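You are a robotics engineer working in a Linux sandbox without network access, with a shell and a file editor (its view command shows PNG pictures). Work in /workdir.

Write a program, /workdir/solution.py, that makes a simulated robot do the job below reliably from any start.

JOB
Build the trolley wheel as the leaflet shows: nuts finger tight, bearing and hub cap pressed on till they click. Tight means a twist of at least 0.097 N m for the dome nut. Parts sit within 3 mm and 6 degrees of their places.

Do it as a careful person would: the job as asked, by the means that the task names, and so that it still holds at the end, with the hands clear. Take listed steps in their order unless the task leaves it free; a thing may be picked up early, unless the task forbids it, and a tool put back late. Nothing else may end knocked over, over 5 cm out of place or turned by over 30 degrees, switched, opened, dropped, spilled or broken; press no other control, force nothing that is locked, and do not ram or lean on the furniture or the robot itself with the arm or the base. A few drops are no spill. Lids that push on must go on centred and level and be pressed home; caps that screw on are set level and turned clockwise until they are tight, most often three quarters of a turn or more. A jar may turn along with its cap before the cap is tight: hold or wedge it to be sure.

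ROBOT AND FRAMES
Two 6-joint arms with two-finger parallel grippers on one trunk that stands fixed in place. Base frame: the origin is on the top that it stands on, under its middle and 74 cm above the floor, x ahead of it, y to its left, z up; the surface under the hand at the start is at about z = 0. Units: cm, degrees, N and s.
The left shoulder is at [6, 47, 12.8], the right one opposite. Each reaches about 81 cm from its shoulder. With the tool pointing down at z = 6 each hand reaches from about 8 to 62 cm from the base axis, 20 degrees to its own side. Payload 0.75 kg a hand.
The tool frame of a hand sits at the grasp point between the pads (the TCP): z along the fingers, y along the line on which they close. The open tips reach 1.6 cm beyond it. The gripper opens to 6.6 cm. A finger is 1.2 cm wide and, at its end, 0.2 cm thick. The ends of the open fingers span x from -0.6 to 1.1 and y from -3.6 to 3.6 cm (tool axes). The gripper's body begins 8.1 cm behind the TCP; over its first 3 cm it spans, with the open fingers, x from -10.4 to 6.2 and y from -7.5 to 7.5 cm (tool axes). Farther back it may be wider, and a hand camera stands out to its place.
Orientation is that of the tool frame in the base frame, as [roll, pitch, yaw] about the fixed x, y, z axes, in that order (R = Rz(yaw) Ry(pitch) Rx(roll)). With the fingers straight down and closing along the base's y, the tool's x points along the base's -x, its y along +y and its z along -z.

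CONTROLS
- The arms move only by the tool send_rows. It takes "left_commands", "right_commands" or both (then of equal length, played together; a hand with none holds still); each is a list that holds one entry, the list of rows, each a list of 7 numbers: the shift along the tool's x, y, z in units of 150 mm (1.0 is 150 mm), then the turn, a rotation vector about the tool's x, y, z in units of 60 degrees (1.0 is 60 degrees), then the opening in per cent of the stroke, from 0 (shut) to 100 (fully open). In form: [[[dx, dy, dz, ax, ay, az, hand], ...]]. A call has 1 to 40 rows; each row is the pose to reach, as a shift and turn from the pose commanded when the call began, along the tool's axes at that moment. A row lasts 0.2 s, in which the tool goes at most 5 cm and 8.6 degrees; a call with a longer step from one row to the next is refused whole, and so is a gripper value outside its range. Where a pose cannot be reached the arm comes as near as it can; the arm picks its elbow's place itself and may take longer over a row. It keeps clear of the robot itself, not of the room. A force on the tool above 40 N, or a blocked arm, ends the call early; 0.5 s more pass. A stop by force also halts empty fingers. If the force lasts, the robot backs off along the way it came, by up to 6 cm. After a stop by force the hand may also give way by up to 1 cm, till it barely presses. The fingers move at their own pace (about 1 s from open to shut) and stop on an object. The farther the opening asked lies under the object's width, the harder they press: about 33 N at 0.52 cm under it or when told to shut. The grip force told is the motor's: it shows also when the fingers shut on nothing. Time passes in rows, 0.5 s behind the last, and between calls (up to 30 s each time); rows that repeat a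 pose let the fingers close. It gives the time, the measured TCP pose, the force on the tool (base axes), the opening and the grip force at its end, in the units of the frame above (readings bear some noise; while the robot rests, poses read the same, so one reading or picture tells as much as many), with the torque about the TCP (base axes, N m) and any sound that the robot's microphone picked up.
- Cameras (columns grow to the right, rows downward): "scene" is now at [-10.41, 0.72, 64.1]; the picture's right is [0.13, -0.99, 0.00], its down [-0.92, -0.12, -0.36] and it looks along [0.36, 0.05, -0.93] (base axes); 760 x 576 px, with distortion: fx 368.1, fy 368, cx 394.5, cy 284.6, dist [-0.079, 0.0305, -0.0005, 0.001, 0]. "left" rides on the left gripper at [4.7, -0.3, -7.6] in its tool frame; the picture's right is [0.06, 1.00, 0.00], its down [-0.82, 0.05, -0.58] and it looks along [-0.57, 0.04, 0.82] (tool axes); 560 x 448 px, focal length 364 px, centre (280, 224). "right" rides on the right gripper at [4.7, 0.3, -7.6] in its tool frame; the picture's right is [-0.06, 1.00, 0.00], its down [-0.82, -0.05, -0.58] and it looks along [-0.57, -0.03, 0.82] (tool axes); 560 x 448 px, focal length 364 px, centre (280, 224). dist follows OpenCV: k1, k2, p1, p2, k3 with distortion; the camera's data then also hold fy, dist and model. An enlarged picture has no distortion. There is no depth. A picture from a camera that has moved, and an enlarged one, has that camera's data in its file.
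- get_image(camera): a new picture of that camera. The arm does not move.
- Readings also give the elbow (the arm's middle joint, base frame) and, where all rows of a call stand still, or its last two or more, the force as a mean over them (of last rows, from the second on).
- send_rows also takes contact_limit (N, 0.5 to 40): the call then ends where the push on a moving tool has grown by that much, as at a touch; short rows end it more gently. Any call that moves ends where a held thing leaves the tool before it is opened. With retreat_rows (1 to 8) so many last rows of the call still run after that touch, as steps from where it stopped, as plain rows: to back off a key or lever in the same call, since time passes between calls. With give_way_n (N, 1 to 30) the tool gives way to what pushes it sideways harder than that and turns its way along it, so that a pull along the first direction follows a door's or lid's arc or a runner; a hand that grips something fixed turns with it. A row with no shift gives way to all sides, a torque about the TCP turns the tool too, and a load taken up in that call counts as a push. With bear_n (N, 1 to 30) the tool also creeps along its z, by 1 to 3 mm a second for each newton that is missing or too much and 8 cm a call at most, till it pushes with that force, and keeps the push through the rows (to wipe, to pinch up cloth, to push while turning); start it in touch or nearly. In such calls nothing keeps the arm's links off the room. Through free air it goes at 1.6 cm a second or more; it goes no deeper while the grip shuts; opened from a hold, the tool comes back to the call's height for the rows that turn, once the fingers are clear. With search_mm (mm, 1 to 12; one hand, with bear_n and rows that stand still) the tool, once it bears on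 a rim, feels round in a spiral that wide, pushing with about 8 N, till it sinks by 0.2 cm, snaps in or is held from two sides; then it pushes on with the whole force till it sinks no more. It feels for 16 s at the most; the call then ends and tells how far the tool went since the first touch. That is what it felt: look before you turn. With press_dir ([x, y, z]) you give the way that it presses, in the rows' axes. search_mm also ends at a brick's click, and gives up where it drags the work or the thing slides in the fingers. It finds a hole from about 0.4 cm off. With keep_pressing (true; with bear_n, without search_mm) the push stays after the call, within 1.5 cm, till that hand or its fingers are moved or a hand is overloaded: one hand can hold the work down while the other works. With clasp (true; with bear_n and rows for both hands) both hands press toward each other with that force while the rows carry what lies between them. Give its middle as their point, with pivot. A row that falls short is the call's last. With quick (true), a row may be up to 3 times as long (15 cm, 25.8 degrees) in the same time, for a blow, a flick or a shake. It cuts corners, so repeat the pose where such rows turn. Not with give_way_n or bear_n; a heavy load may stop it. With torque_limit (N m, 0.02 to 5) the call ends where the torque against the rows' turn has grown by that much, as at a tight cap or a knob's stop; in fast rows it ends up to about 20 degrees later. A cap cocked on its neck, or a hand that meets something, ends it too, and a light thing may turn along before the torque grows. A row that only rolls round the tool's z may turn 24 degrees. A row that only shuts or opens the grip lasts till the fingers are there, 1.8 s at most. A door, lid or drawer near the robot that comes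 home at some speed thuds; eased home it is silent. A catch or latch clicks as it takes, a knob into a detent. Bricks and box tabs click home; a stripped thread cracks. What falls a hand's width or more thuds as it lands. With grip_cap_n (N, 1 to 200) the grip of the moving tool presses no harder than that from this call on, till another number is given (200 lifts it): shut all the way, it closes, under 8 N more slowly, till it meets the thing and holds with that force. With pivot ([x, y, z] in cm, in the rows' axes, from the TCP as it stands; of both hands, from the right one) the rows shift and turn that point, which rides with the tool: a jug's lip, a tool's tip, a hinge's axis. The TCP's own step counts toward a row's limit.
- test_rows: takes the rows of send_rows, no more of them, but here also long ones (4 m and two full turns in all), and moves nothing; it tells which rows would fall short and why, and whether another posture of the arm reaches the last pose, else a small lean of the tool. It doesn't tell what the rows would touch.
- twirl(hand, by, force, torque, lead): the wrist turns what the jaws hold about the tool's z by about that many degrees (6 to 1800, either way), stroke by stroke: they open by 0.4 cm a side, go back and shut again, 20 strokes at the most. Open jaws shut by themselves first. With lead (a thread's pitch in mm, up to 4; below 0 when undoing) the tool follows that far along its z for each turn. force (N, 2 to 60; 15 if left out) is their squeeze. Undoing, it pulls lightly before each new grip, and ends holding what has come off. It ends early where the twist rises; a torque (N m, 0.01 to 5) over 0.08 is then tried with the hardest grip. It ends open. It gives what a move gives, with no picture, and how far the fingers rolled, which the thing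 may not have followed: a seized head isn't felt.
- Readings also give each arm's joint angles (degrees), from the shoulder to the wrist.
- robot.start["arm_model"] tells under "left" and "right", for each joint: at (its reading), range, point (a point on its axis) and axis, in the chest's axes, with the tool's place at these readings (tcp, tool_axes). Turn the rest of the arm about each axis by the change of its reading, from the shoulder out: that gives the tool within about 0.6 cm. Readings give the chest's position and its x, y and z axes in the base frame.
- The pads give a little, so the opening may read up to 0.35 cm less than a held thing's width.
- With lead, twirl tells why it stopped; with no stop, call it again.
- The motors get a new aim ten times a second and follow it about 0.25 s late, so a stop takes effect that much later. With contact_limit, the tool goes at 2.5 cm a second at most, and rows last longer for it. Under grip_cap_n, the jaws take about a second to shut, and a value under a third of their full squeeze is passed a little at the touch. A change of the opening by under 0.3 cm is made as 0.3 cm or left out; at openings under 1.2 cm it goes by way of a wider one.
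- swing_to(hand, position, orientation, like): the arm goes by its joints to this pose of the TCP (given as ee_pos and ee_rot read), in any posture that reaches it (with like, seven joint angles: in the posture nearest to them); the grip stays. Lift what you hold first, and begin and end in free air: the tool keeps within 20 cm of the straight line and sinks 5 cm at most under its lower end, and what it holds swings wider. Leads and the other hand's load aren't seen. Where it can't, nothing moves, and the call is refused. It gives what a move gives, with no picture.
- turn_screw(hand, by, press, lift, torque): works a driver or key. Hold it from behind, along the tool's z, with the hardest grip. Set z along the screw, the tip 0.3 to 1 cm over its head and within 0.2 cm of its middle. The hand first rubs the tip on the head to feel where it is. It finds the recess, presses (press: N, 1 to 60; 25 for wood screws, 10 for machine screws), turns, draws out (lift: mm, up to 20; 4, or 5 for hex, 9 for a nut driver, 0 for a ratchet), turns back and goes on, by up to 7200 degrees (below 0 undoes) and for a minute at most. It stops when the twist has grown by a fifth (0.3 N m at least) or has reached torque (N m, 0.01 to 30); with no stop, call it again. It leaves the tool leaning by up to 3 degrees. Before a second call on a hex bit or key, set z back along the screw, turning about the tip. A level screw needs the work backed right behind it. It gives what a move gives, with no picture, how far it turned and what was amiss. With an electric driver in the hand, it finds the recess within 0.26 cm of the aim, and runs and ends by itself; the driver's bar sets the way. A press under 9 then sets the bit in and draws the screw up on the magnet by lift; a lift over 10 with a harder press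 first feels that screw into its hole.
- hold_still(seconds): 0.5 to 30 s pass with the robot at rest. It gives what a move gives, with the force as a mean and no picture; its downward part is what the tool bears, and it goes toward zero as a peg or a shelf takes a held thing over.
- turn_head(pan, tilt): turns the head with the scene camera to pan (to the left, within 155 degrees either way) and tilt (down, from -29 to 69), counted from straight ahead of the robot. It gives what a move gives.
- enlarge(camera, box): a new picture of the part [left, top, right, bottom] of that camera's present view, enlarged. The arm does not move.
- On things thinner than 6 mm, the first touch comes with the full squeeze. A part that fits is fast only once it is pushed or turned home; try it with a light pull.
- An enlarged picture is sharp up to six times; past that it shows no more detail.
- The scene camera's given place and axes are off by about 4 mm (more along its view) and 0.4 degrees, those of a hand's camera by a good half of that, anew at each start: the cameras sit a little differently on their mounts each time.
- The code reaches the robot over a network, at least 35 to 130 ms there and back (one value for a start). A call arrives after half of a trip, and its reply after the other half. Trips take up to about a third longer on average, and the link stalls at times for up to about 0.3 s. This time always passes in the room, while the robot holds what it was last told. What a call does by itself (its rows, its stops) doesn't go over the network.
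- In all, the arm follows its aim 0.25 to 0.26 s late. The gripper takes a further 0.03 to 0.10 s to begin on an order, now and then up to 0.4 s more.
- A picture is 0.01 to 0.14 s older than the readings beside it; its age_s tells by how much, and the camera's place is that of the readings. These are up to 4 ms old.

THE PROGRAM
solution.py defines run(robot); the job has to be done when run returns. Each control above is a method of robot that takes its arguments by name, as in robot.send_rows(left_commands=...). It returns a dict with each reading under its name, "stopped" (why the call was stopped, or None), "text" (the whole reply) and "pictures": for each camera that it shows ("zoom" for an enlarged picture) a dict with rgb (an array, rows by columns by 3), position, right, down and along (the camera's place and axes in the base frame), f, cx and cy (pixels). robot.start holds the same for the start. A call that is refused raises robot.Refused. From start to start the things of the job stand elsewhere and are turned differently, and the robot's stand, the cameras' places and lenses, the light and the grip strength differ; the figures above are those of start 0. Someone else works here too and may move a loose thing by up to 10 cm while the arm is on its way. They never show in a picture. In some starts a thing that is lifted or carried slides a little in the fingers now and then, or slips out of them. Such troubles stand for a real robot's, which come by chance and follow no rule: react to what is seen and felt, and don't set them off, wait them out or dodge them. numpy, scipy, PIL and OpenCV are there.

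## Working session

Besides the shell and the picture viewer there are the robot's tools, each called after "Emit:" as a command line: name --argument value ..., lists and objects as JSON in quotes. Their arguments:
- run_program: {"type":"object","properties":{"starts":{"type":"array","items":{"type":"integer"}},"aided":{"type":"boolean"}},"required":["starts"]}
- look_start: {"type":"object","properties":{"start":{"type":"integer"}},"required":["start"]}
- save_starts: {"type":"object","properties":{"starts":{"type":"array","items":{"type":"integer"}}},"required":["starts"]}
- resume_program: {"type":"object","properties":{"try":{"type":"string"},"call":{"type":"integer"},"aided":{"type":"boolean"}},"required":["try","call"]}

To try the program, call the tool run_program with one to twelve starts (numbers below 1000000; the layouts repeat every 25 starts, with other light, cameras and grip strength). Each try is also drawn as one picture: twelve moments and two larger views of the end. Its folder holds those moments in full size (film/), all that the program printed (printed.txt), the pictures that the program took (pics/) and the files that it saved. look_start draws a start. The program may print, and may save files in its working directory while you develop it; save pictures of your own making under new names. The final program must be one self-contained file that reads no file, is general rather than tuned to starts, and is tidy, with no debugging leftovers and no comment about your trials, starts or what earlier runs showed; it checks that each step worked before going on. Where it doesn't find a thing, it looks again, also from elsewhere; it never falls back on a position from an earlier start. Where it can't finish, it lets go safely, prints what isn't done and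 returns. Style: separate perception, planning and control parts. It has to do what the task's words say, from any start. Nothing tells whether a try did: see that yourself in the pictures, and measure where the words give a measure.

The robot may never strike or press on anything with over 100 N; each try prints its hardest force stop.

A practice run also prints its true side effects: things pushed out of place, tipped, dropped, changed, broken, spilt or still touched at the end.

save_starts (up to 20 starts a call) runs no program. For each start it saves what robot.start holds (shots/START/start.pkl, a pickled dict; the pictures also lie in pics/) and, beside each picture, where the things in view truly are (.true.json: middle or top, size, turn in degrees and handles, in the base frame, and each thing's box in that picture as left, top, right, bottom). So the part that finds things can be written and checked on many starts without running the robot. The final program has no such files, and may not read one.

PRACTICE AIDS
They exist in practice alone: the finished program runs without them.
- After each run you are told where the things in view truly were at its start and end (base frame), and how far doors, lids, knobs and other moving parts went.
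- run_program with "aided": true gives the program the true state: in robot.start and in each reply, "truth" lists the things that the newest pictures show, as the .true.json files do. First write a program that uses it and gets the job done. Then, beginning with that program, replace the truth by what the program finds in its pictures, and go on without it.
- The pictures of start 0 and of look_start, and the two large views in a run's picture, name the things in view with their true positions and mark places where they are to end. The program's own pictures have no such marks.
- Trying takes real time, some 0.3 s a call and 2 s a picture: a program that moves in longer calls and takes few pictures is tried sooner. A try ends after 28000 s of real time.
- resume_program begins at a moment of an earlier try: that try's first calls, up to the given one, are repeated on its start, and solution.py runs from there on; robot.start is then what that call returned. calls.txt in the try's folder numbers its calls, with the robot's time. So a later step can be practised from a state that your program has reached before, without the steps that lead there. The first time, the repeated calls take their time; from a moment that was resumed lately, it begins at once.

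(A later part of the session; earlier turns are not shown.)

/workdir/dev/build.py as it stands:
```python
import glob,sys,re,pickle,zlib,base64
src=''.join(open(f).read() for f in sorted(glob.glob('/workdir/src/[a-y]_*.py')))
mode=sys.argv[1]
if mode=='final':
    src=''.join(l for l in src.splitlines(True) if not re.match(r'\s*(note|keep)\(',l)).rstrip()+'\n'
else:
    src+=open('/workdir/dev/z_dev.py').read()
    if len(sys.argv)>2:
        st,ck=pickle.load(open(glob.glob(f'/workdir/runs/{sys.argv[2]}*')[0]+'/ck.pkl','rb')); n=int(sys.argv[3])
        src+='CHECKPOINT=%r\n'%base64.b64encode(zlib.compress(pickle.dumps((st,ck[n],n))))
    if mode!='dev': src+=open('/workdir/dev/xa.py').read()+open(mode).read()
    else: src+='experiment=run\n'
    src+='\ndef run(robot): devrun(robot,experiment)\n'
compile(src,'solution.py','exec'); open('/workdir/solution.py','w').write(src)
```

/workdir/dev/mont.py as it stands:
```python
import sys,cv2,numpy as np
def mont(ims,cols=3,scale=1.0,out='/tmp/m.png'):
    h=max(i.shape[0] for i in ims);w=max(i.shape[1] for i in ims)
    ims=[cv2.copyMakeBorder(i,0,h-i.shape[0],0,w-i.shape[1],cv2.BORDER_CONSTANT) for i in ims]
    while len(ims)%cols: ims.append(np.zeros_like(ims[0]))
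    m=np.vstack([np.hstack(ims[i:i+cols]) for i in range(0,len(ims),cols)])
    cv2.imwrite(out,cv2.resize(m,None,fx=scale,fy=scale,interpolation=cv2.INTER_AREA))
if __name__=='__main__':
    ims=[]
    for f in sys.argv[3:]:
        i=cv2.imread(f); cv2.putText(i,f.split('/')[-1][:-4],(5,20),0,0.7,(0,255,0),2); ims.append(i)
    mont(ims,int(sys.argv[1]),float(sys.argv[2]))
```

Emit:
run_program --starts '[12,13,14,15,16,17,18,19,20,21,22,23]' --aided false

```text
start 12: the program ran to its end; ended at 1039 s after 756 calls; force stops 0; side effects: none; picture: runs/039_start12/film.png
truly, at the start (base frame, cm): studded rim half middle [20.5, -4.1, 3.0], turned -41.0 degrees; trolley tyre middle [23.6, 22.3, 2.5], turned -104.0 degrees; outer rim half middle [23.8, -22.7, 2.0], turned -51.0 degrees; spacer tube middle [20.5, -37.2, 3.4], turned -62.0 degrees; dome nut middle [12.8, -24.5, 0.9], turned -69.0 degrees; dome nut middle [6.4, -16.6, 0.9], turned -55.0 degrees; dome nut middle [7.5, -26.2, 0.9], turned -60.0 degrees; dome nut middle [13.9, -36.6, 0.9], turned -117.0 degrees; wheel bearing middle [2.7, -9.7, 0.4], turned -111.0 degrees; hub cap middle [5.3, -21.4, 0.7], turned -83.0 degrees; peg block middle [20.5, -37.2, 1.2], turned -62.0 degrees
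truly, at the end (base frame, cm): studded rim half middle [20.4, -4.7, 3.0], turned -41.0 degrees; trolley tyre middle [20.5, -4.7, 2.6], turned 165.0 degrees; outer rim half middle [20.4, -4.7, 4.6], turned -41.0 degrees; spacer tube middle [20.4, -4.7, 3.3], turned -4.0 degrees; dome nut middle [17.5, -2.1, 6.1], turned 156.0 degrees; dome nut middle [17.9, -7.6, 6.1], turned 97.0 degrees; dome nut middle [23.0, -1.8, 6.1], turned 23.0 degrees; dome nut middle [23.4, -7.3, 6.1], turned 20.0 degrees; wheel bearing middle [20.4, -4.7, 6.2], turned -95.0 degrees; hub cap middle [20.4, -4.7, 6.2], turned -80.0 degrees; peg block middle [20.5, -37.2, 1.2], turned -62.0 degrees
The wheel is built.

start 13: the program ran to its end; ended at 752 s after 788 calls; force stops 0; side effects: none; picture: runs/039_start13/film.png
truly, at the start (base frame, cm): studded rim half middle [21.4, -3.0, 3.0], turned -77.0 degrees; trolley tyre middle [16.9, 27.3, 2.5], turned -120.0 degrees; outer rim half middle [28.4, -20.0, 2.0], turned -49.0 degrees; spacer tube middle [36.7, -34.4, 3.4], turned -101.0 degrees; dome nut middle [8.8, -9.9, 0.9], turned -90.0 degrees; dome nut middle [-0.7, -19.7, 0.9], turned -127.0 degrees; dome nut middle [16.8, -31.8, 0.9], turned -63.0 degrees; dome nut middle [11.0, -35.8, 0.9], turned -116.0 degrees; wheel bearing middle [15.3, -20.2, 0.4], turned -125.0 degrees; hub cap middle [9.0, -20.4, 0.7], turned -121.0 degrees; peg block middle [36.7, -34.4, 1.2], turned -101.0 degrees
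truly, at the end (base frame, cm): studded rim half middle [21.3, -3.5, 3.0], turned -78.0 degrees; trolley tyre middle [21.3, -3.5, 2.6], turned -110.0 degrees; outer rim half middle [21.4, -3.5, 4.6], turned -78.0 degrees; spacer tube middle [36.7, -34.4, 3.4], turned -101.0 degrees; dome nut middle [17.5, -4.2, 6.1], turned 119.0 degrees; dome nut middle [25.1, -2.7, 6.1], turned -92.0 degrees; dome nut middle [16.8, -31.8, 0.9], turned -63.0 degrees; dome nut middle [11.0, -35.8, 0.9], turned -116.0 degrees; wheel bearing middle [15.3, -20.2, 0.4], turned -125.0 degrees; hub cap middle [9.0, -20.4, 0.7], turned -121.0 degrees; peg block middle [36.7, -34.4, 1.2], turned -101.0 degrees
Stopped: the right hand has no room there. Not done: the dome nuts, the spacer tube, the bearing, the hub cap.

start 14: the program ran to its end; ended at 568 s after 506 calls; force stops 12, the hardest at 68 N; side effects: none; picture: runs/039_start14/film.png
truly, at the start (base frame, cm): studded rim half middle [13.1, 0.0, 3.0], turned -8.0 degrees; trolley tyre middle [14.4, 23.5, 2.5], turned -98.0 degrees; outer rim half middle [22.2, -15.6, 2.0], turned -80.0 degrees; spacer tube middle [26.4, -34.1, 3.4], turned -78.0 degrees; dome nut middle [1.3, -6.9, 0.9], turned -99.0 degrees; dome nut middle [-2.2, -19.0, 0.9], turned -102.0 degrees; dome nut middle [6.5, -30.8, 0.9], turned -78.0 degrees; dome nut middle [8.5, -35.8, 0.9], turned -87.0 degrees; wheel bearing middle [8.5, -20.2, 0.4], turned -56.0 degrees; hub cap middle [11.2, -28.7, 0.7], turned -83.0 degrees; peg block middle [26.4, -34.1, 1.2], turned -78.0 degrees; leaflet middle [46.0, -6.4, 13.3], turned -88.0 degrees
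truly, at the end (base frame, cm): studded rim half middle [17.7, -21.9, 3.5], turned 73.0 degrees; trolley tyre middle [17.6, -21.9, 3.1], turned -21.0 degrees; outer rim half middle [17.8, -21.8, 5.1], turned -18.0 degrees; spacer tube middle [26.4, -34.1, 3.4], turned -78.0 degrees; dome nut middle [1.3, -6.9, 0.9], turned -99.0 degrees; dome nut middle [16.8, -25.5, 7.4], turned -125.0 degrees; dome nut middle [19.1, -18.1, 6.3], turned 27.0 degrees; dome nut middle [8.5, -35.8, 0.9], turned -87.0 degrees; wheel bearing middle [7.8, -20.9, 0.4], turned -54.0 degrees; hub cap middle [9.2, -27.3, 0.7], turned -89.0 degrees; peg block middle [26.4, -34.1, 1.2], turned -78.0 degrees; leaflet middle [46.0, -6.4, 13.3], turned -88.0 degrees
Stopped: the right arm was stopped: stopped in row 9 (right hand): the force on the tool passed its limit at 59 N (the readings are from after the stop); the commanded pose is now the measured one. Not done: the dome nuts, the spacer tube, the bearing, the hub cap.
The hands could not be parked: the right arm was stopped: stopped in row 8 (right hand): the force on the tool passed its limit at 47 N (the readings are from after the stop); the commanded pose is now the measured one.

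start 15: the program ran to its end; ended at 1546 s after 1114 calls; force stops 0; side effects: none; picture: runs/039_start15/film.png
truly, at the start (base frame, cm): studded rim half middle [18.4, -0.5, 3.0], turned -67.0 degrees; trolley tyre middle [25.0, 29.4, 2.5], turned -88.0 degrees; outer rim half middle [22.5, -22.2, 2.0], turned -18.0 degrees; spacer tube middle [32.5, -35.5, 3.4], turned -64.0 degrees; dome nut middle [12.7, -16.0, 0.9], turned -108.0 degrees; dome nut middle [4.7, -17.9, 0.9], turned -87.0 degrees; dome nut middle [3.4, -14.3, 0.9], turned -101.0 degrees; dome nut middle [9.2, -24.4, 0.9], turned -129.0 degrees; wheel bearing middle [5.4, -7.2, 0.4], turned -56.0 degrees; peg block middle [32.5, -35.5, 1.2], turned -64.0 degrees
truly, at the end (base frame, cm): studded rim half middle [18.8, 4.1, 3.0], turned 26.0 degrees; trolley tyre middle [18.9, 4.0, 2.6], turned -101.0 degrees; outer rim half middle [18.8, 4.1, 4.6], turned 116.0 degrees; spacer tube middle [18.8, 4.1, 3.3], turned 48.0 degrees; dome nut middle [20.5, 0.6, 6.1], turned -140.0 degrees; dome nut middle [15.3, 2.3, 6.1], turned 133.0 degrees; dome nut middle [22.3, 5.8, 6.1], turned -34.0 degrees; dome nut middle [17.1, 7.6, 6.1], turned 55.0 degrees; wheel bearing middle [18.8, 4.1, 6.2], turned -117.0 degrees; hub cap middle [18.8, 4.1, 6.2], turned -104.0 degrees; peg block middle [32.5, -35.5, 1.2], turned -64.0 degrees; leaflet middle [44.9, -8.0, 13.3], turned -90.0 degrees
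The wheel is built.

start 16: the program ran to its end; ended at 982 s after 695 calls; force stops 0; side effects: none; picture: runs/039_start16/film.png
truly, at the start (base frame, cm): studded rim half middle [17.6, 0.1, 3.0], turned -55.0 degrees; trolley tyre middle [10.1, 23.1, 2.5], turned -107.0 degrees; outer rim half middle [23.2, -21.3, 2.0], turned -46.0 degrees; spacer tube middle [21.2, -37.5, 3.4], turned -98.0 degrees; dome nut middle [-0.3, -11.8, 0.9], turned -87.0 degrees; dome nut middle [4.0, -17.8, 0.9], turned -108.0 degrees; dome nut middle [4.3, -27.3, 0.9], turned -79.0 degrees; dome nut middle [-0.5, -19.1, 0.9], turned -76.0 degrees; wheel bearing middle [8.5, -16.8, 0.4], turned -106.0 degrees; hub cap middle [10.2, -25.7, 0.7], turned -63.0 degrees; peg block middle [21.2, -37.5, 1.2], turned -98.0 degrees; leaflet middle [48.1, 9.9, 13.3], turned -82.0 degrees
truly, at the end (base frame, cm): studded rim half middle [18.7, -1.3, 3.0], turned -60.0 degrees; trolley tyre middle [18.7, -1.3, 2.6], turned -154.0 degrees; outer rim half middle [18.7, -1.3, 4.6], turned -60.0 degrees; spacer tube middle [18.7, -1.3, 3.3], turned -61.0 degrees; dome nut middle [16.7, 2.1, 6.1], turned -47.0 degrees; dome nut middle [15.3, -3.3, 6.1], turned 122.0 degrees; dome nut middle [22.1, 0.7, 6.1], turned -15.0 degrees; dome nut middle [20.7, -4.7, 6.1], turned 14.0 degrees; wheel bearing middle [18.7, -1.3, 6.2], turned -119.0 degrees; hub cap middle [18.7, -1.3, 6.2], turned -68.0 degrees; peg block middle [21.2, -37.5, 1.2], turned -98.0 degrees; leaflet middle [48.1, 9.9, 13.3], turned -82.0 degrees
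The wheel is built.

start 17: the program ran to its end; ended at 1058 s after 710 calls; force stops 0; side effects: none; picture: runs/039_start17/film.png
truly, at the start (base frame, cm): studded rim half middle [22.4, -1.2, 3.0], turned -68.0 degrees; trolley tyre middle [20.9, 27.1, 2.5], turned -56.0 degrees; outer rim half middle [32.3, -21.6, 2.0], turned -77.0 degrees; spacer tube middle [26.2, -33.5, 3.4], turned -68.0 degrees; dome nut middle [4.7, -5.5, 0.9], turned -75.0 degrees; dome nut middle [16.4, -27.1, 0.9], turned -110.0 degrees; dome nut middle [-0.6, -21.3, 0.9], turned -99.0 degrees; dome nut middle [9.0, -18.0, 0.9], turned -120.0 degrees; wheel bearing middle [12.5, -12.2, 0.4], turned -66.0 degrees; hub cap middle [18.7, -19.5, 0.7], turned -128.0 degrees; leaflet middle [50.7, 10.5, 13.3], turned -91.0 degrees; peg block middle [26.2, -33.5, 1.2], turned -68.0 degrees
truly, at the end (base frame, cm): studded rim half middle [22.6, -2.4, 3.0], turned -69.0 degrees; trolley tyre middle [22.6, -2.4, 2.6], turned -42.0 degrees; outer rim half middle [22.6, -2.4, 4.6], turned -69.0 degrees; spacer tube middle [22.6, -2.4, 3.3], turned -40.0 degrees; dome nut middle [24.0, -6.0, 6.1], turned -172.0 degrees; dome nut middle [26.2, -1.0, 6.1], turned -18.0 degrees; dome nut middle [18.9, -3.8, 6.1], turned 42.0 degrees; dome nut middle [21.1, 1.3, 6.1], turned 68.0 degrees; wheel bearing middle [22.6, -2.4, 6.2], turned -77.0 degrees; hub cap middle [22.6, -2.4, 6.2], turned -126.0 degrees; peg block middle [26.3, -33.5, 1.2], turned -68.0 degrees; leaflet middle [50.7, 10.5, 13.3], turned -91.0 degrees
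The wheel is built.

start 18: the program ran to its end; ended at 998 s after 702 calls; force stops 0; side effects: none; picture: runs/039_start18/film.png
truly, at the start (base frame, cm): studded rim half middle [21.0, 1.2, 3.0], turned -69.0 degrees; trolley tyre middle [26.3, 25.8, 2.5], turned -92.0 degrees; outer rim half middle [25.3, -19.1, 2.0], turned -65.0 degrees; spacer tube middle [19.2, -34.9, 3.4], turned -114.0 degrees; dome nut middle [7.4, -11.5, 0.9], turned -108.0 degrees; dome nut middle [3.1, -21.1, 0.9], turned -98.0 degrees; dome nut middle [8.9, -23.6, 0.9], turned -122.0 degrees; dome nut middle [-1.3, -27.0, 0.9], turned -56.0 degrees; wheel bearing middle [8.8, -19.6, 0.4], turned -77.0 degrees; hub cap middle [10.1, -30.9, 0.7], turned -110.0 degrees; peg block middle [19.2, -34.9, 1.2], turned -114.0 degrees
truly, at the end (base frame, cm): studded rim half middle [20.6, 0.7, 3.0], turned -73.0 degrees; trolley tyre middle [20.7, 0.7, 2.6], turned -133.0 degrees; outer rim half middle [20.6, 0.7, 4.6], turned -74.0 degrees; spacer tube middle [20.7, 0.7, 3.3], turned -96.0 degrees; dome nut middle [19.5, 4.5, 6.1], turned 61.0 degrees; dome nut middle [21.8, -3.0, 6.1], turned -136.0 degrees; dome nut middle [16.9, -0.4, 6.1], turned 32.0 degrees; dome nut middle [24.4, 1.9, 6.1], turned 18.0 degrees; wheel bearing middle [20.6, 0.7, 6.2], turned -99.0 degrees; hub cap middle [20.6, 0.7, 6.2], turned -123.0 degrees; peg block middle [19.2, -34.9, 1.2], turned -114.0 degrees
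The wheel is built.

start 19: the program ran to its end; ended at 1090 s after 789 calls; force stops 0; side effects: none; picture: runs/039_start19/film.png
truly, at the start (base frame, cm): studded rim half middle [15.4, 4.2, 3.0], turned -57.0 degrees; trolley tyre middle [12.4, 24.9, 2.5], turned -95.0 degrees; outer rim half middle [32.5, -21.7, 2.0], turned -33.0 degrees; spacer tube middle [19.5, -28.4, 3.4], turned -115.0 degrees; dome nut middle [12.1, -19.1, 0.9], turned -71.0 degrees; dome nut middle [-0.3, -9.3, 0.9], turned -107.0 degrees; dome nut middle [0.7, -25.7, 0.9], turned -79.0 degrees; dome nut middle [3.4, -22.1, 0.9], turned -59.0 degrees; wheel bearing middle [16.5, -20.4, 0.4], turned -87.0 degrees; hub cap middle [0.0, -16.8, 0.7], turned -58.0 degrees; peg block middle [19.5, -28.4, 1.2], turned -115.0 degrees
truly, at the end (base frame, cm): studded rim half middle [16.0, 1.7, 3.0], turned -64.0 degrees; trolley tyre middle [16.0, 1.8, 2.6], turned -146.0 degrees; outer rim half middle [16.0, 1.8, 4.6], turned -64.0 degrees; spacer tube middle [16.1, 1.7, 3.3], turned -101.0 degrees; dome nut middle [14.3, 5.2, 6.1], turned 105.0 degrees; dome nut middle [17.7, -1.8, 6.1], turned 28.0 degrees; dome nut middle [19.5, 3.4, 6.1], turned -17.0 degrees; dome nut middle [12.5, 0.0, 6.1], turned 46.0 degrees; wheel bearing middle [16.0, 1.8, 6.2], turned -83.0 degrees; hub cap middle [16.0, 1.8, 6.2], turned -88.0 degrees; peg block middle [19.5, -28.4, 1.2], turned -115.0 degrees
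The wheel is built.

start 20: the program ran to its end; ended at 339 s after 408 calls; force stops 0; side effects: none; picture: runs/039_start20/film.png
truly, at the start (base frame, cm): studded rim half middle [20.2, -4.1, 3.0], turned -62.0 degrees; trolley tyre middle [20.4, 23.5, 2.5], turned -58.0 degrees; outer rim half middle [23.6, -22.4, 2.0], turned -50.0 degrees; spacer tube middle [20.0, -39.0, 3.4], turned -74.0 degrees; dome nut middle [6.2, -11.0, 0.9], turned -64.0 degrees; dome nut middle [0.7, -10.2, 0.9], turned -67.0 degrees; dome nut middle [7.4, -19.7, 0.9], turned -97.0 degrees; dome nut middle [12.4, -37.0, 0.9], turned -73.0 degrees; wheel bearing middle [11.2, -21.0, 0.4], turned -95.0 degrees; hub cap middle [10.1, -31.0, 0.7], turned -79.0 degrees; peg block middle [20.0, -39.0, 1.2], turned -74.0 degrees; leaflet middle [48.4, -4.7, 13.3], turned -93.0 degrees
truly, at the end (base frame, cm): studded rim half middle [20.2, -4.2, 3.0], turned -62.0 degrees; trolley tyre middle [20.1, -4.2, 2.6], turned -34.0 degrees; outer rim half middle [20.2, -4.2, 4.6], turned -62.0 degrees; spacer tube middle [20.0, -39.0, 3.4], turned -74.0 degrees; dome nut middle [6.2, -11.0, 0.9], turned -64.0 degrees; dome nut middle [0.7, -10.2, 0.9], turned -67.0 degrees; dome nut middle [7.4, -19.7, 0.9], turned -97.0 degrees; dome nut middle [12.4, -37.0, 0.9], turned -73.0 degrees; wheel bearing middle [11.2, -21.0, 0.4], turned -95.0 degrees; hub cap middle [10.1, -31.0, 0.7], turned -79.0 degrees; peg block middle [20.0, -39.0, 1.2], turned -74.0 degrees
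Stopped: the right hand has no room there. Not done: the dome nuts, the spacer tube, the bearing, the hub cap.

start 21: the program ran to its end; ended at 1383 s after 1009 calls; force stops 1, the hardest at 40 N; side effects: none; picture: runs/039_start21/film.png
truly, at the start (base frame, cm): studded rim half middle [18.4, -4.2, 3.0], turned -67.0 degrees; trolley tyre middle [18.9, 21.8, 2.5], turned -96.0 degrees; outer rim half middle [24.9, -21.7, 2.0], turned -40.0 degrees; spacer tube middle [28.7, -36.5, 3.4], turned -126.0 degrees; dome nut middle [4.2, -13.8, 0.9], turned -60.0 degrees; dome nut middle [-0.9, -13.3, 0.9], turned -76.0 degrees; dome nut middle [12.4, -24.2, 0.9], turned -68.0 degrees; dome nut middle [2.9, -27.0, 0.9], turned -80.0 degrees; wheel bearing middle [8.4, -17.4, 0.4], turned -110.0 degrees; hub cap middle [7.4, -26.5, 0.7], turned -85.0 degrees; leaflet middle [51.7, 6.4, 13.3], turned -87.0 degrees; peg block middle [28.7, -36.5, 1.2], turned -126.0 degrees
truly, at the end (base frame, cm): studded rim half middle [18.4, -4.9, 3.0], turned -68.0 degrees; trolley tyre middle [18.4, -4.9, 2.6], turned -77.0 degrees; outer rim half middle [18.4, -4.9, 4.6], turned 22.0 degrees; spacer tube middle [18.3, -4.9, 3.3], turned -46.0 degrees; dome nut middle [22.0, -3.4, 6.1], turned 82.0 degrees; dome nut middle [19.8, -8.5, 6.1], turned -7.0 degrees; dome nut middle [14.7, -6.3, 6.1], turned -171.0 degrees; dome nut middle [16.9, -1.2, 6.1], turned 69.0 degrees; wheel bearing middle [18.4, -4.9, 6.2], turned -129.0 degrees; hub cap middle [18.4, -4.9, 6.2], turned -104.0 degrees; peg block middle [28.8, -36.7, 1.2], turned -124.0 degrees
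The wheel is built.

start 22: the program ran to its end; ended at 203 s after 143 calls; force stops 11, the hardest at 57 N; side effects: none; picture: runs/039_start22/film.png
truly, at the start (base frame, cm): studded rim half middle [18.7, 3.1, 3.0], turned -64.0 degrees; trolley tyre middle [14.5, 26.3, 2.5], turned -68.0 degrees; outer rim half middle [27.8, -15.2, 2.0], turned -53.0 degrees; spacer tube middle [31.3, -28.8, 3.4], turned -97.0 degrees; dome nut middle [12.4, -15.3, 0.9], turned -74.0 degrees; dome nut middle [13.3, -8.8, 0.9], turned -80.0 degrees; dome nut middle [1.8, -13.1, 0.9], turned -100.0 degrees; dome nut middle [6.9, -18.6, 0.9], turned -62.0 degrees; wheel bearing middle [11.9, -23.3, 0.4], turned -128.0 degrees; hub cap middle [7.8, -31.3, 0.7], turned -126.0 degrees; peg block middle [31.3, -28.8, 1.2], turned -97.0 degrees
truly, at the end (base frame, cm): studded rim half middle [18.7, 3.1, 3.0], turned -64.0 degrees; trolley tyre middle [14.6, 21.5, 2.5], turned -87.0 degrees; outer rim half middle [27.8, -15.2, 2.0], turned -53.0 degrees; spacer tube middle [31.3, -28.8, 3.4], turned -97.0 degrees; dome nut middle [12.4, -15.3, 0.9], turned -74.0 degrees; dome nut middle [13.3, -8.8, 0.9], turned -80.0 degrees; dome nut middle [1.8, -13.1, 0.9], turned -100.0 degrees; dome nut middle [6.9, -18.6, 0.9], turned -62.0 degrees; wheel bearing middle [11.9, -23.3, 0.4], turned -128.0 degrees; hub cap middle [7.8, -31.3, 0.7], turned -126.0 degrees; peg block middle [31.3, -28.8, 1.2], turned -97.0 degrees; leaflet middle [49.5, 1.4, 13.3], turned -95.0 degrees
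Stopped: the left arm was stopped: stopped in row 17 (left hand): the force on the tool passed its limit at 40 N (the readings are from after the stop); the commanded pose is now the measured one. Not done: the tyre, the outer half, the dome nuts, the spacer tube, the bearing, the hub cap.
The hands could not be parked: the left arm was stopped: stopped in row 3 (left hand): the force on the tool passed its limit at 47 N (the readings are from after the stop); the commanded pose is now the measured one.

start 23: the program ran to its end; ended at 995 s after 695 calls; force stops 0; side effects: none; picture: runs/039_start23/film.png
truly, at the start (base frame, cm): studded rim half middle [21.3, -2.0, 3.0], turned -9.0 degrees; trolley tyre middle [8.3, 20.7, 2.5], turned -88.0 degrees; outer rim half middle [25.6, -21.0, 2.0], turned -67.0 degrees; spacer tube middle [31.2, -34.9, 3.4], turned -90.0 degrees; dome nut middle [12.7, -21.9, 0.9], turned -100.0 degrees; dome nut middle [0.3, -19.0, 0.9], turned -60.0 degrees; dome nut middle [12.4, -17.2, 0.9], turned -94.0 degrees; dome nut middle [3.0, -24.5, 0.9], turned -78.0 degrees; wheel bearing middle [7.4, -12.2, 0.4], turned -88.0 degrees; hub cap middle [8.2, -30.1, 0.7], turned -107.0 degrees; leaflet middle [48.4, -5.2, 13.3], turned -93.0 degrees; peg block middle [31.2, -34.9, 1.2], turned -90.0 degrees
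truly, at the end (base frame, cm): studded rim half middle [21.4, -2.6, 3.0], turned -12.0 degrees; trolley tyre middle [21.5, -2.5, 2.6], turned -79.0 degrees; outer rim half middle [21.4, -2.6, 4.6], turned -12.0 degrees; spacer tube middle [21.4, -2.6, 3.3], turned -38.0 degrees; dome nut middle [25.2, -3.4, 6.1], turned 21.0 degrees; dome nut middle [20.6, -6.4, 6.1], turned -65.0 degrees; dome nut middle [22.2, 1.3, 6.1], turned 40.0 degrees; dome nut middle [17.6, -1.8, 6.1], turned 129.0 degrees; wheel bearing middle [21.4, -2.6, 6.2], turned -141.0 degrees; hub cap middle [21.4, -2.6, 6.2], turned -156.0 degrees; peg block middle [31.2, -34.9, 1.2], turned -90.0 degrees
The wheel is built.
```

```bash
cd /workdir; ls runs/039_start22 runs/039_start22/film; ls runs/039_start22/pics | tr '\n' ' '; sed -n 40,75p runs/039_start22/calls.txt | tr '\n' ';'
```

```text
runs/039_start22:
calls.txt
film
film.png
pics
printed.txt
solution.py

runs/039_start22/film:
00_0s.png
01_12s.png
02_26s.png
03_45s.png
04_61s.png
05_79s.png
06_95s.png
07_114s.png
08_136s.png
09_160s.png
10_178s.png
11_203s.png
000_left.json 000_left.png 000_right.json 000_right.png 000_scene.json 000_scene.png 006_scene.json 006_scene.png 011_left.json 011_left.png 012_zoom.json 012_zoom.png 015_zoom.json 015_zoom.png 019_zoom.json 019_zoom.png 027_right.json 027_right.png 028_zoom.json 028_zoom.png 032_zoom.json 032_zoom.png 036_scene.json 036_scene.png 037_zoom.json 037_zoom.png 038_zoom.json 038_zoom.png 039_zoom.json 039_zoom.png 040_zoom.json 040_zoom.png 041_zoom.json 041_zoom.png 042_zoom.json 042_zoom.png 043_zoom.json 043_zoom.png 044_zoom.json 044_zoom.png 045_zoom.json 045_zoom.png 046_zoom.json 046_zoom.png 047_zoom.json 047_zoom.png 048_zoom.json 048_zoom.png 049_zoom.json 049_zoom.png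 050_zoom.json 050_zoom.png 051_zoom.json 051_zoom.png 057_left.json 057_left.png 060_left.json 060_left.png 073_zoom.json 073_zoom.png 078_zoom.json 078_zoom.png 40 48.0 s enlarge;41 48.1 s enlarge;42 48.3 s enlarge;43 48.4 s enlarge;44 48.5 s enlarge;45 52.5 s test_rows;46 57.1 s send_rows;47 60.8 s send_rows;48 60.9 s get_image;49 61.1 s test_rows;50 63.7 s send_rows;51 63.8 s get_image;52 65.0 s send_rows;53 66.0 s send_rows;54 67.4 s send_rows;55 69.2 s send_rows;56 70.6 s send_rows;57 73.0 s send_rows;58 73.2 s test_rows;59 77.8 s send_rows;60 79.4 s send_rows;61 79.6 s enlarge;62 80.7 s test_rows;63 85.4 s send_rows;64 86.4 s send_rows;65 86.5 s enlarge;66 87.7 s hold_still;67 89.1 s send_rows;68 90.1 s send_rows;69 94.8 s send_rows;70 96.4 s send_rows;71 97.3 s swing_to;72 97.5 s test_rows;73 102.6 s send_rows;74 103.6 s send_rows;75 104.9 s send_rows;
```

View /workdir/runs/039_start22/film.png

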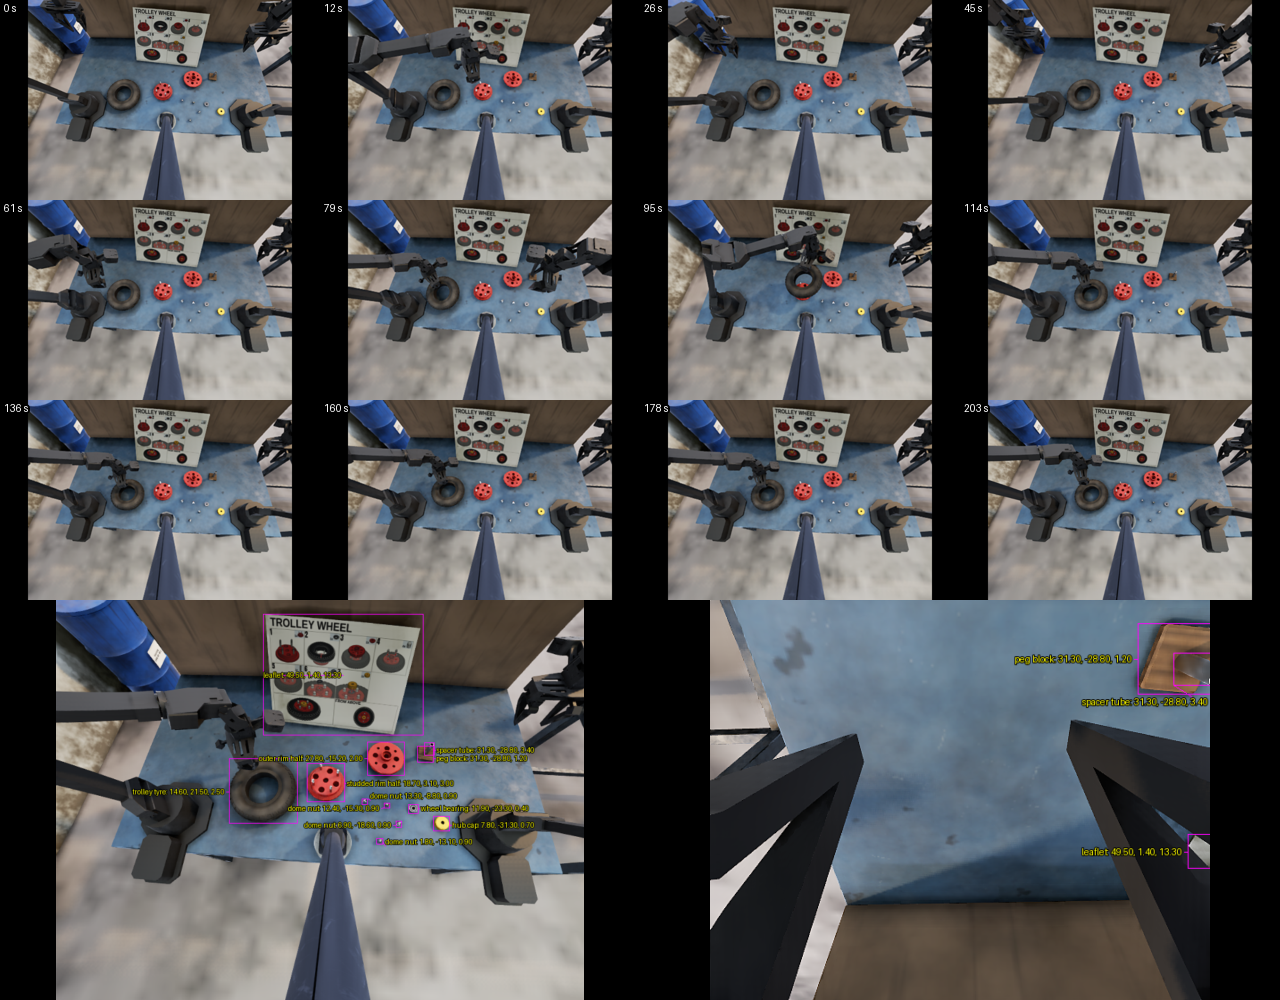

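View /workdir/runs/039_start14/film.png

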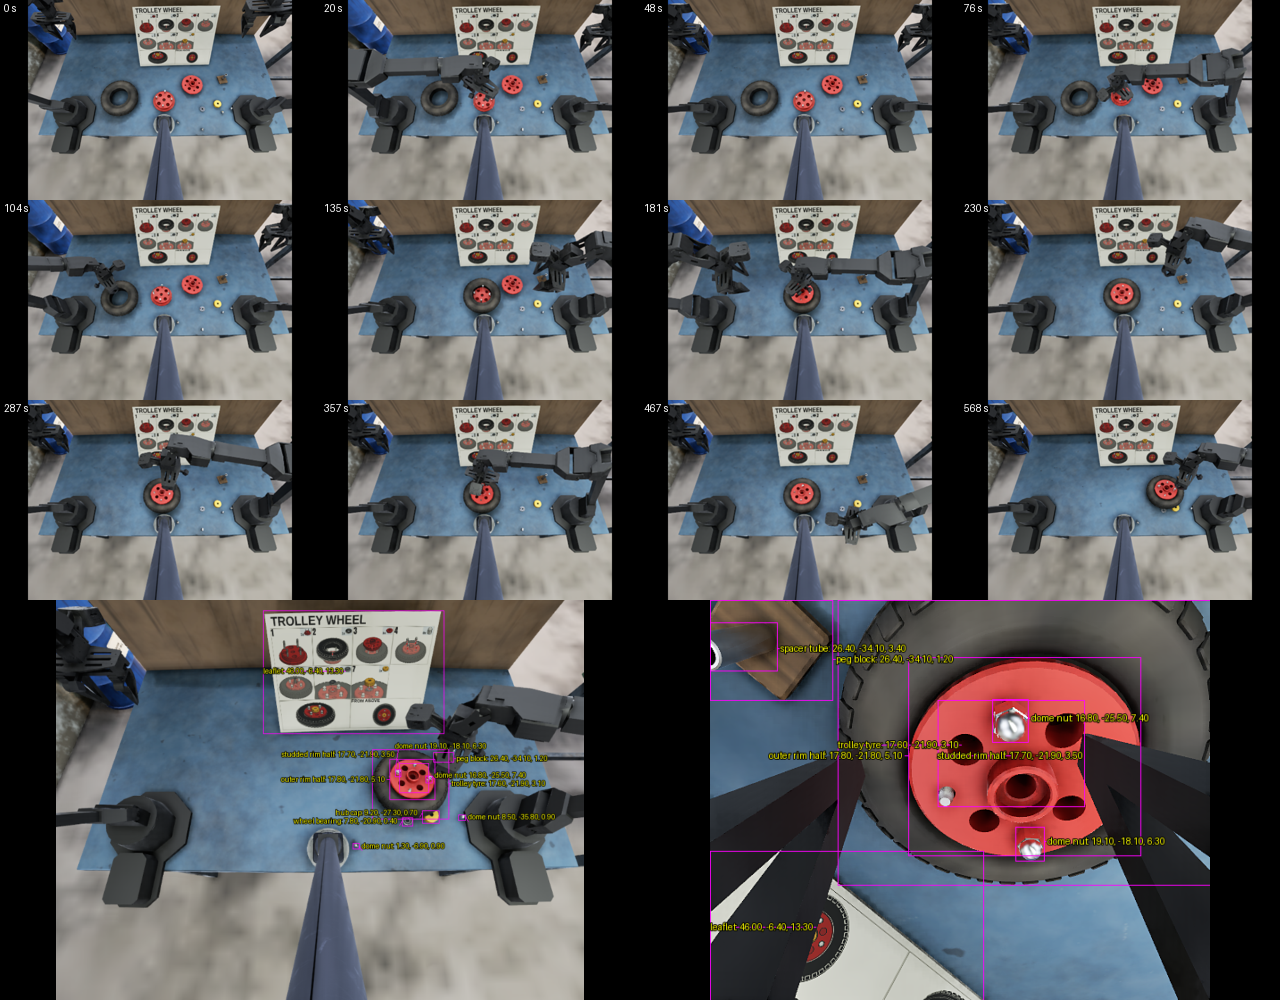

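```bash
cd /workdir && python3 dev/build.py dev && python3 - <<'E'
import sys; sys.path.insert(0,'/workdir/dev')
import cv2,glob
from mont import mont
ims=[cv2.imread(f) for f in sorted(glob.glob('/workdir/runs/039_start22/pics/*.png'))[-3:]+sorted(glob.glob('/workdir/runs/039_start14/pics/*.png'))[-3:]]
import numpy as np
cv2.imwrite('/tmp/m.png',np.vstack([np.hstack([cv2.resize(i,(420,336)) for i in ims[k:k+3]]) for k in (0,3)]))
print(sorted(glob.glob('/workdir/runs/039_start14/pics/*.png'))[-6:])
E
tail -100 runs/039_start14/calls.txt | head -60 | tr '\n' ';'
```

```text
['/workdir/runs/039_start14/pics/456_zoom.png', '/workdir/runs/039_start14/pics/459_zoom.png', '/workdir/runs/039_start14/pics/460_zoom.png', '/workdir/runs/039_start14/pics/463_zoom.png', '/workdir/runs/039_start14/pics/473_zoom.png', '/workdir/runs/039_start14/pics/474_zoom.png']
407 449.5 s send_rows;408 450.8 s send_rows;409 452.2 s send_rows;410 453.4 s send_rows;411 454.5 s send_rows;412 456.1 s send_rows;413 456.2 s test_rows;414 457.7 s send_rows;415 457.8 s get_image;416 458.5 s enlarge;417 458.7 s test_rows;418 462.9 s send_rows;419 463.0 s enlarge;420 463.4 s enlarge;421 463.7 s test_rows;422 465.7 s send_rows;423 465.9 s enlarge;424 467.3 s send_rows;425 468.5 s send_rows;426 469.9 s send_rows;427 471.2 s send_rows;428 473.4 s send_rows;429 473.5 s test_rows;430 478.1 s send_rows;431 479.6 s send_rows;432 479.7 s enlarge;433 479.8 s enlarge;434 482.3 s send_rows;435 483.5 s send_rows;436 485.3 s send_rows;437 486.4 s hold_still;438 487.3 s send_rows;439 488.7 s send_rows;440 489.6 s swing_to;441 489.7 s test_rows;442 494.3 s send_rows;443 496.5 s send_rows;444 497.5 s hold_still;445 498.5 s send_rows;446 499.9 s send_rows;447 500.8 s swing_to;448 500.9 s test_rows;449 503.1 s send_rows;450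 504.2 s hold_still;451 505.1 s send_rows;452 506.5 s send_rows;453 507.4 s swing_to;454 507.5 s test_rows;455 509.7 s send_rows;456 510.8 s hold_still;457 511.8 s send_rows;458 513.1 s send_rows;459 514.0 s swing_to;460 514.1 s test_rows;461 516.4 s send_rows;462 517.4 s hold_still;463 518.4 s send_rows;464 519.8 s send_rows;465 520.7 s swing_to;466 520.8 s test_rows;
```

View /tmp/m.png

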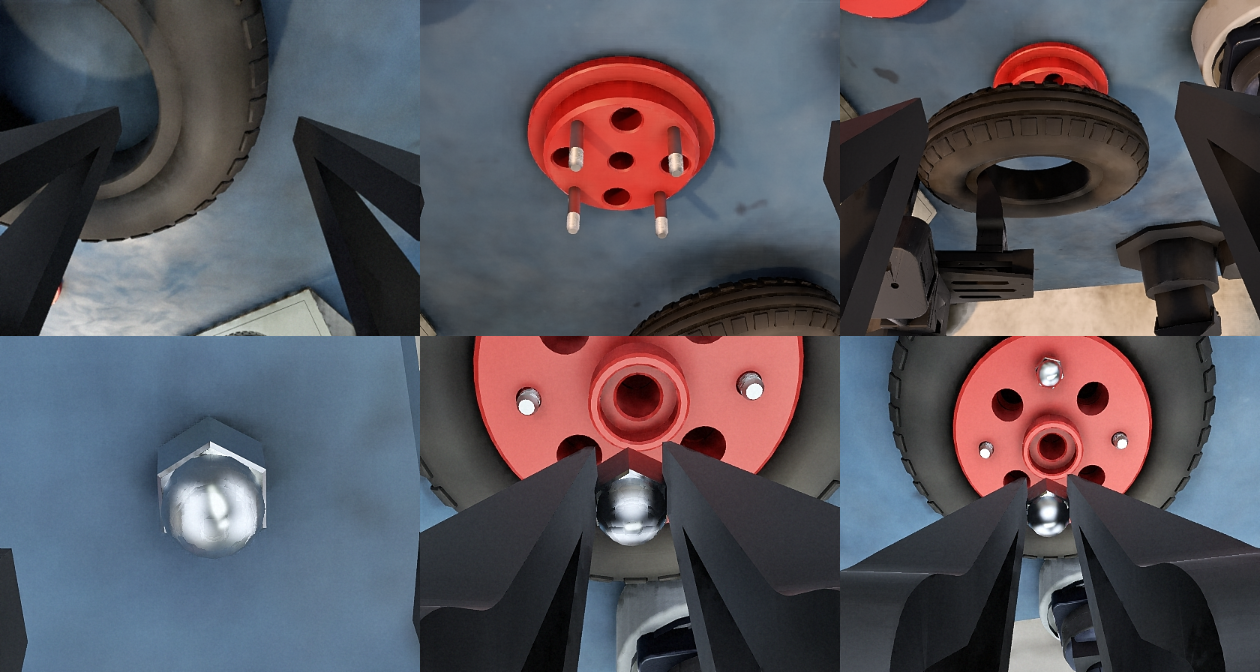

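Emit:
run_program --starts '[14,22,15,21]' --aided true

```text
start 14: the program ran to its end; ended at 955 s after 886 calls; force stops 0; side effects: none; picture: runs/040_start14/film.png
truly, at the start (base frame, cm): studded rim half middle [13.1, 0.0, 3.0], turned -8.0 degrees; trolley tyre middle [14.4, 23.5, 2.5], turned -98.0 degrees; outer rim half middle [22.2, -15.6, 2.0], turned -80.0 degrees; spacer tube middle [26.4, -34.1, 3.4], turned -78.0 degrees; dome nut middle [1.3, -6.9, 0.9], turned -99.0 degrees; dome nut middle [-2.2, -19.0, 0.9], turned -102.0 degrees; dome nut middle [6.5, -30.8, 0.9], turned -78.0 degrees; dome nut middle [8.5, -35.8, 0.9], turned -87.0 degrees; wheel bearing middle [8.5, -20.2, 0.4], turned -56.0 degrees; hub cap middle [11.2, -28.7, 0.7], turned -83.0 degrees; peg block middle [26.4, -34.1, 1.2], turned -78.0 degrees; leaflet middle [46.0, -6.4, 13.3], turned -88.0 degrees
truly, at the end (base frame, cm): studded rim half middle [16.0, 1.1, 3.0], turned -8.0 degrees; trolley tyre middle [16.1, 1.1, 2.6], turned -103.0 degrees; outer rim half middle [16.0, 1.0, 4.6], turned -98.0 degrees; spacer tube middle [26.4, -34.1, 3.4], turned -78.0 degrees; dome nut middle [16.5, 4.9, 6.1], turned -82.0 degrees; dome nut middle [12.1, 1.6, 6.1], turned 130.0 degrees; dome nut middle [19.8, 0.5, 6.1], turned -54.0 degrees; dome nut middle [8.5, -35.8, 0.9], turned -87.0 degrees; wheel bearing middle [8.5, -20.2, 0.4], turned -56.0 degrees; hub cap middle [11.2, -28.7, 0.7], turned -83.0 degrees; peg block middle [26.4, -34.1, 1.2], turned -78.0 degrees
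Stopped: the right hand has no room there. Not done: the dome nuts, the spacer tube, the bearing, the hub cap.

start 22: the program ran to its end; ended at 1355 s after 962 calls; force stops 0; side effects: none; picture: runs/040_start22/film.png
truly, at the start (base frame, cm): studded rim half middle [18.7, 3.1, 3.0], turned -64.0 degrees; trolley tyre middle [14.5, 26.3, 2.5], turned -68.0 degrees; outer rim half middle [27.8, -15.2, 2.0], turned -53.0 degrees; spacer tube middle [31.3, -28.8, 3.4], turned -97.0 degrees; dome nut middle [12.4, -15.3, 0.9], turned -74.0 degrees; dome nut middle [13.3, -8.8, 0.9], turned -80.0 degrees; dome nut middle [1.8, -13.1, 0.9], turned -100.0 degrees; dome nut middle [6.9, -18.6, 0.9], turned -62.0 degrees; wheel bearing middle [11.9, -23.3, 0.4], turned -128.0 degrees; hub cap middle [7.8, -31.3, 0.7], turned -126.0 degrees; peg block middle [31.3, -28.8, 1.2], turned -97.0 degrees
truly, at the end (base frame, cm): studded rim half middle [18.7, 2.7, 3.0], turned -67.0 degrees; trolley tyre middle [18.7, 2.6, 2.6], turned -42.0 degrees; outer rim half middle [18.7, 2.7, 4.6], turned -66.0 degrees; spacer tube middle [18.7, 2.7, 3.3], turned -79.0 degrees; dome nut middle [22.3, 4.2, 6.1], turned -21.0 degrees; dome nut middle [15.1, 1.1, 6.1], turned -169.0 degrees; dome nut middle [17.1, 6.2, 6.1], turned -19.0 degrees; dome nut middle [20.2, -0.9, 6.1], turned -65.0 degrees; wheel bearing middle [18.7, 2.7, 6.2], turned -137.0 degrees; hub cap middle [18.7, 2.7, 6.2], turned -140.0 degrees; peg block middle [31.1, -28.7, 1.2], turned -97.0 degrees
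The wheel is built.

start 15: the program ran to its end; ended at 1205 s after 847 calls; force stops 0; side effects: none; picture: runs/040_start15/film.png
truly, at the start (base frame, cm): studded rim half middle [18.4, -0.5, 3.0], turned -67.0 degrees; trolley tyre middle [25.0, 29.4, 2.5], turned -88.0 degrees; outer rim half middle [22.5, -22.2, 2.0], turned -18.0 degrees; spacer tube middle [32.5, -35.5, 3.4], turned -64.0 degrees; dome nut middle [12.7, -16.0, 0.9], turned -108.0 degrees; dome nut middle [4.7, -17.9, 0.9], turned -87.0 degrees; dome nut middle [3.4, -14.3, 0.9], turned -101.0 degrees; dome nut middle [9.2, -24.4, 0.9], turned -129.0 degrees; wheel bearing middle [5.4, -7.2, 0.4], turned -56.0 degrees; peg block middle [32.5, -35.5, 1.2], turned -64.0 degrees
truly, at the end (base frame, cm): studded rim half middle [18.6, -1.0, 3.0], turned -71.0 degrees; trolley tyre middle [18.7, -1.0, 2.6], turned 159.0 degrees; outer rim half middle [18.7, -1.0, 4.6], turned 19.0 degrees; spacer tube middle [18.7, -1.0, 3.3], turned 35.0 degrees; dome nut middle [15.0, -2.3, 6.1], turned 36.0 degrees; dome nut middle [19.9, -4.7, 6.1], turned 20.0 degrees; dome nut middle [17.4, 2.7, 6.1], turned 4.0 degrees; dome nut middle [22.3, 0.3, 6.1], turned -86.0 degrees; wheel bearing middle [18.7, -1.0, 6.2], turned -127.0 degrees; hub cap middle [18.7, -1.0, 6.2], turned -110.0 degrees; peg block middle [32.6, -35.5, 1.2], turned -64.0 degrees; leaflet middle [44.9, -8.0, 13.3], turned -90.0 degrees
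The wheel is built.

start 21: the program ran to its end; ended at 1331 s after 962 calls; force stops 0; side effects: none; picture: runs/040_start21/film.png
truly, at the start (base frame, cm): studded rim half middle [18.4, -4.2, 3.0], turned -67.0 degrees; trolley tyre middle [18.9, 21.8, 2.5], turned -96.0 degrees; outer rim half middle [24.9, -21.7, 2.0], turned -40.0 degrees; spacer tube middle [28.7, -36.5, 3.4], turned -126.0 degrees; dome nut middle [4.2, -13.8, 0.9], turned -60.0 degrees; dome nut middle [-0.9, -13.3, 0.9], turned -76.0 degrees; dome nut middle [12.4, -24.2, 0.9], turned -68.0 degrees; dome nut middle [2.9, -27.0, 0.9], turned -80.0 degrees; wheel bearing middle [8.4, -17.4, 0.4], turned -110.0 degrees; hub cap middle [7.4, -26.5, 0.7], turned -85.0 degrees; leaflet middle [51.7, 6.4, 13.3], turned -87.0 degrees; peg block middle [28.7, -36.5, 1.2], turned -126.0 degrees
truly, at the end (base frame, cm): studded rim half middle [18.0, -4.9, 3.0], turned -71.0 degrees; trolley tyre middle [18.0, -4.9, 2.6], turned -79.0 degrees; outer rim half middle [18.0, -4.9, 4.6], turned 20.0 degrees; spacer tube middle [17.9, -4.9, 3.3], turned -134.0 degrees; dome nut middle [21.6, -3.6, 6.1], turned 85.0 degrees; dome nut middle [14.3, -6.2, 6.1], turned 98.0 degrees; dome nut middle [16.7, -1.2, 6.1], turned 97.0 degrees; dome nut middle [19.2, -8.6, 6.1], turned 22.0 degrees; wheel bearing middle [18.0, -4.9, 6.2], turned -132.0 degrees; hub cap middle [18.0, -4.9, 6.2], turned -107.0 degrees; peg block middle [28.7, -36.5, 1.2], turned -126.0 degrees
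The wheel is built.
```

```bash
cd /workdir
for r in runs/040_*; do echo == $r; grep -E "FAILURE" $r/notes.txt | cut -c1-110 | head -7; done; grep -A2 -m1 "grabbed tyre" runs/040_start22/notes.txt | cut -c1-100;  grep -m2 -B1 watched runs/040_start22/notes.txt | cut -c1-100
```

```text
== runs/040_start14
[172] FAILURE the right hand has no room there
[215] FAILURE the right hand has no room there
[661] FAILURE the right hand has no room there
[701] FAILURE the right hand has no room there
[743] FAILURE the right hand has no room there
[787] FAILURE the right hand has no room there
[832] FAILURE the right hand has no room there
== runs/040_start15
== runs/040_start21
[629] FAILURE the dome nut is no longer where it was
== runs/040_start22
[63] FAILURE the left arm was stopped: stopped in row 5 (left hand): the held thing left the tool; the command
[306] FAILURE the dome nut is no longer where it was
[56] grabbed tyre [ 0.29 -7.42  3.85] 5.15
[57] moved left [19.74 31.08  6.35] [-0.11  0.13 -0.34] [ 0.14 -1.96 -1.01  0.17  0.42  0.08] [ 0.  
[58] chose 0.01 [ 14.19 -17.6   24.43] 0.52 20.0
[105] locate tyre 0.67 157 [21.27  2.88  7.79] 27.78 0.61
[105] watched [-1.72 -0.08 -1.71] [-0.59 -0.15 -0.  ]
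--
[110] locate tyre 0.59 142 [19.44  3.02  6.01] 27.77 0.79
[110] watched [ 0.11 -0.22  0.06] [-0.75  0.26 -0.  ]
```

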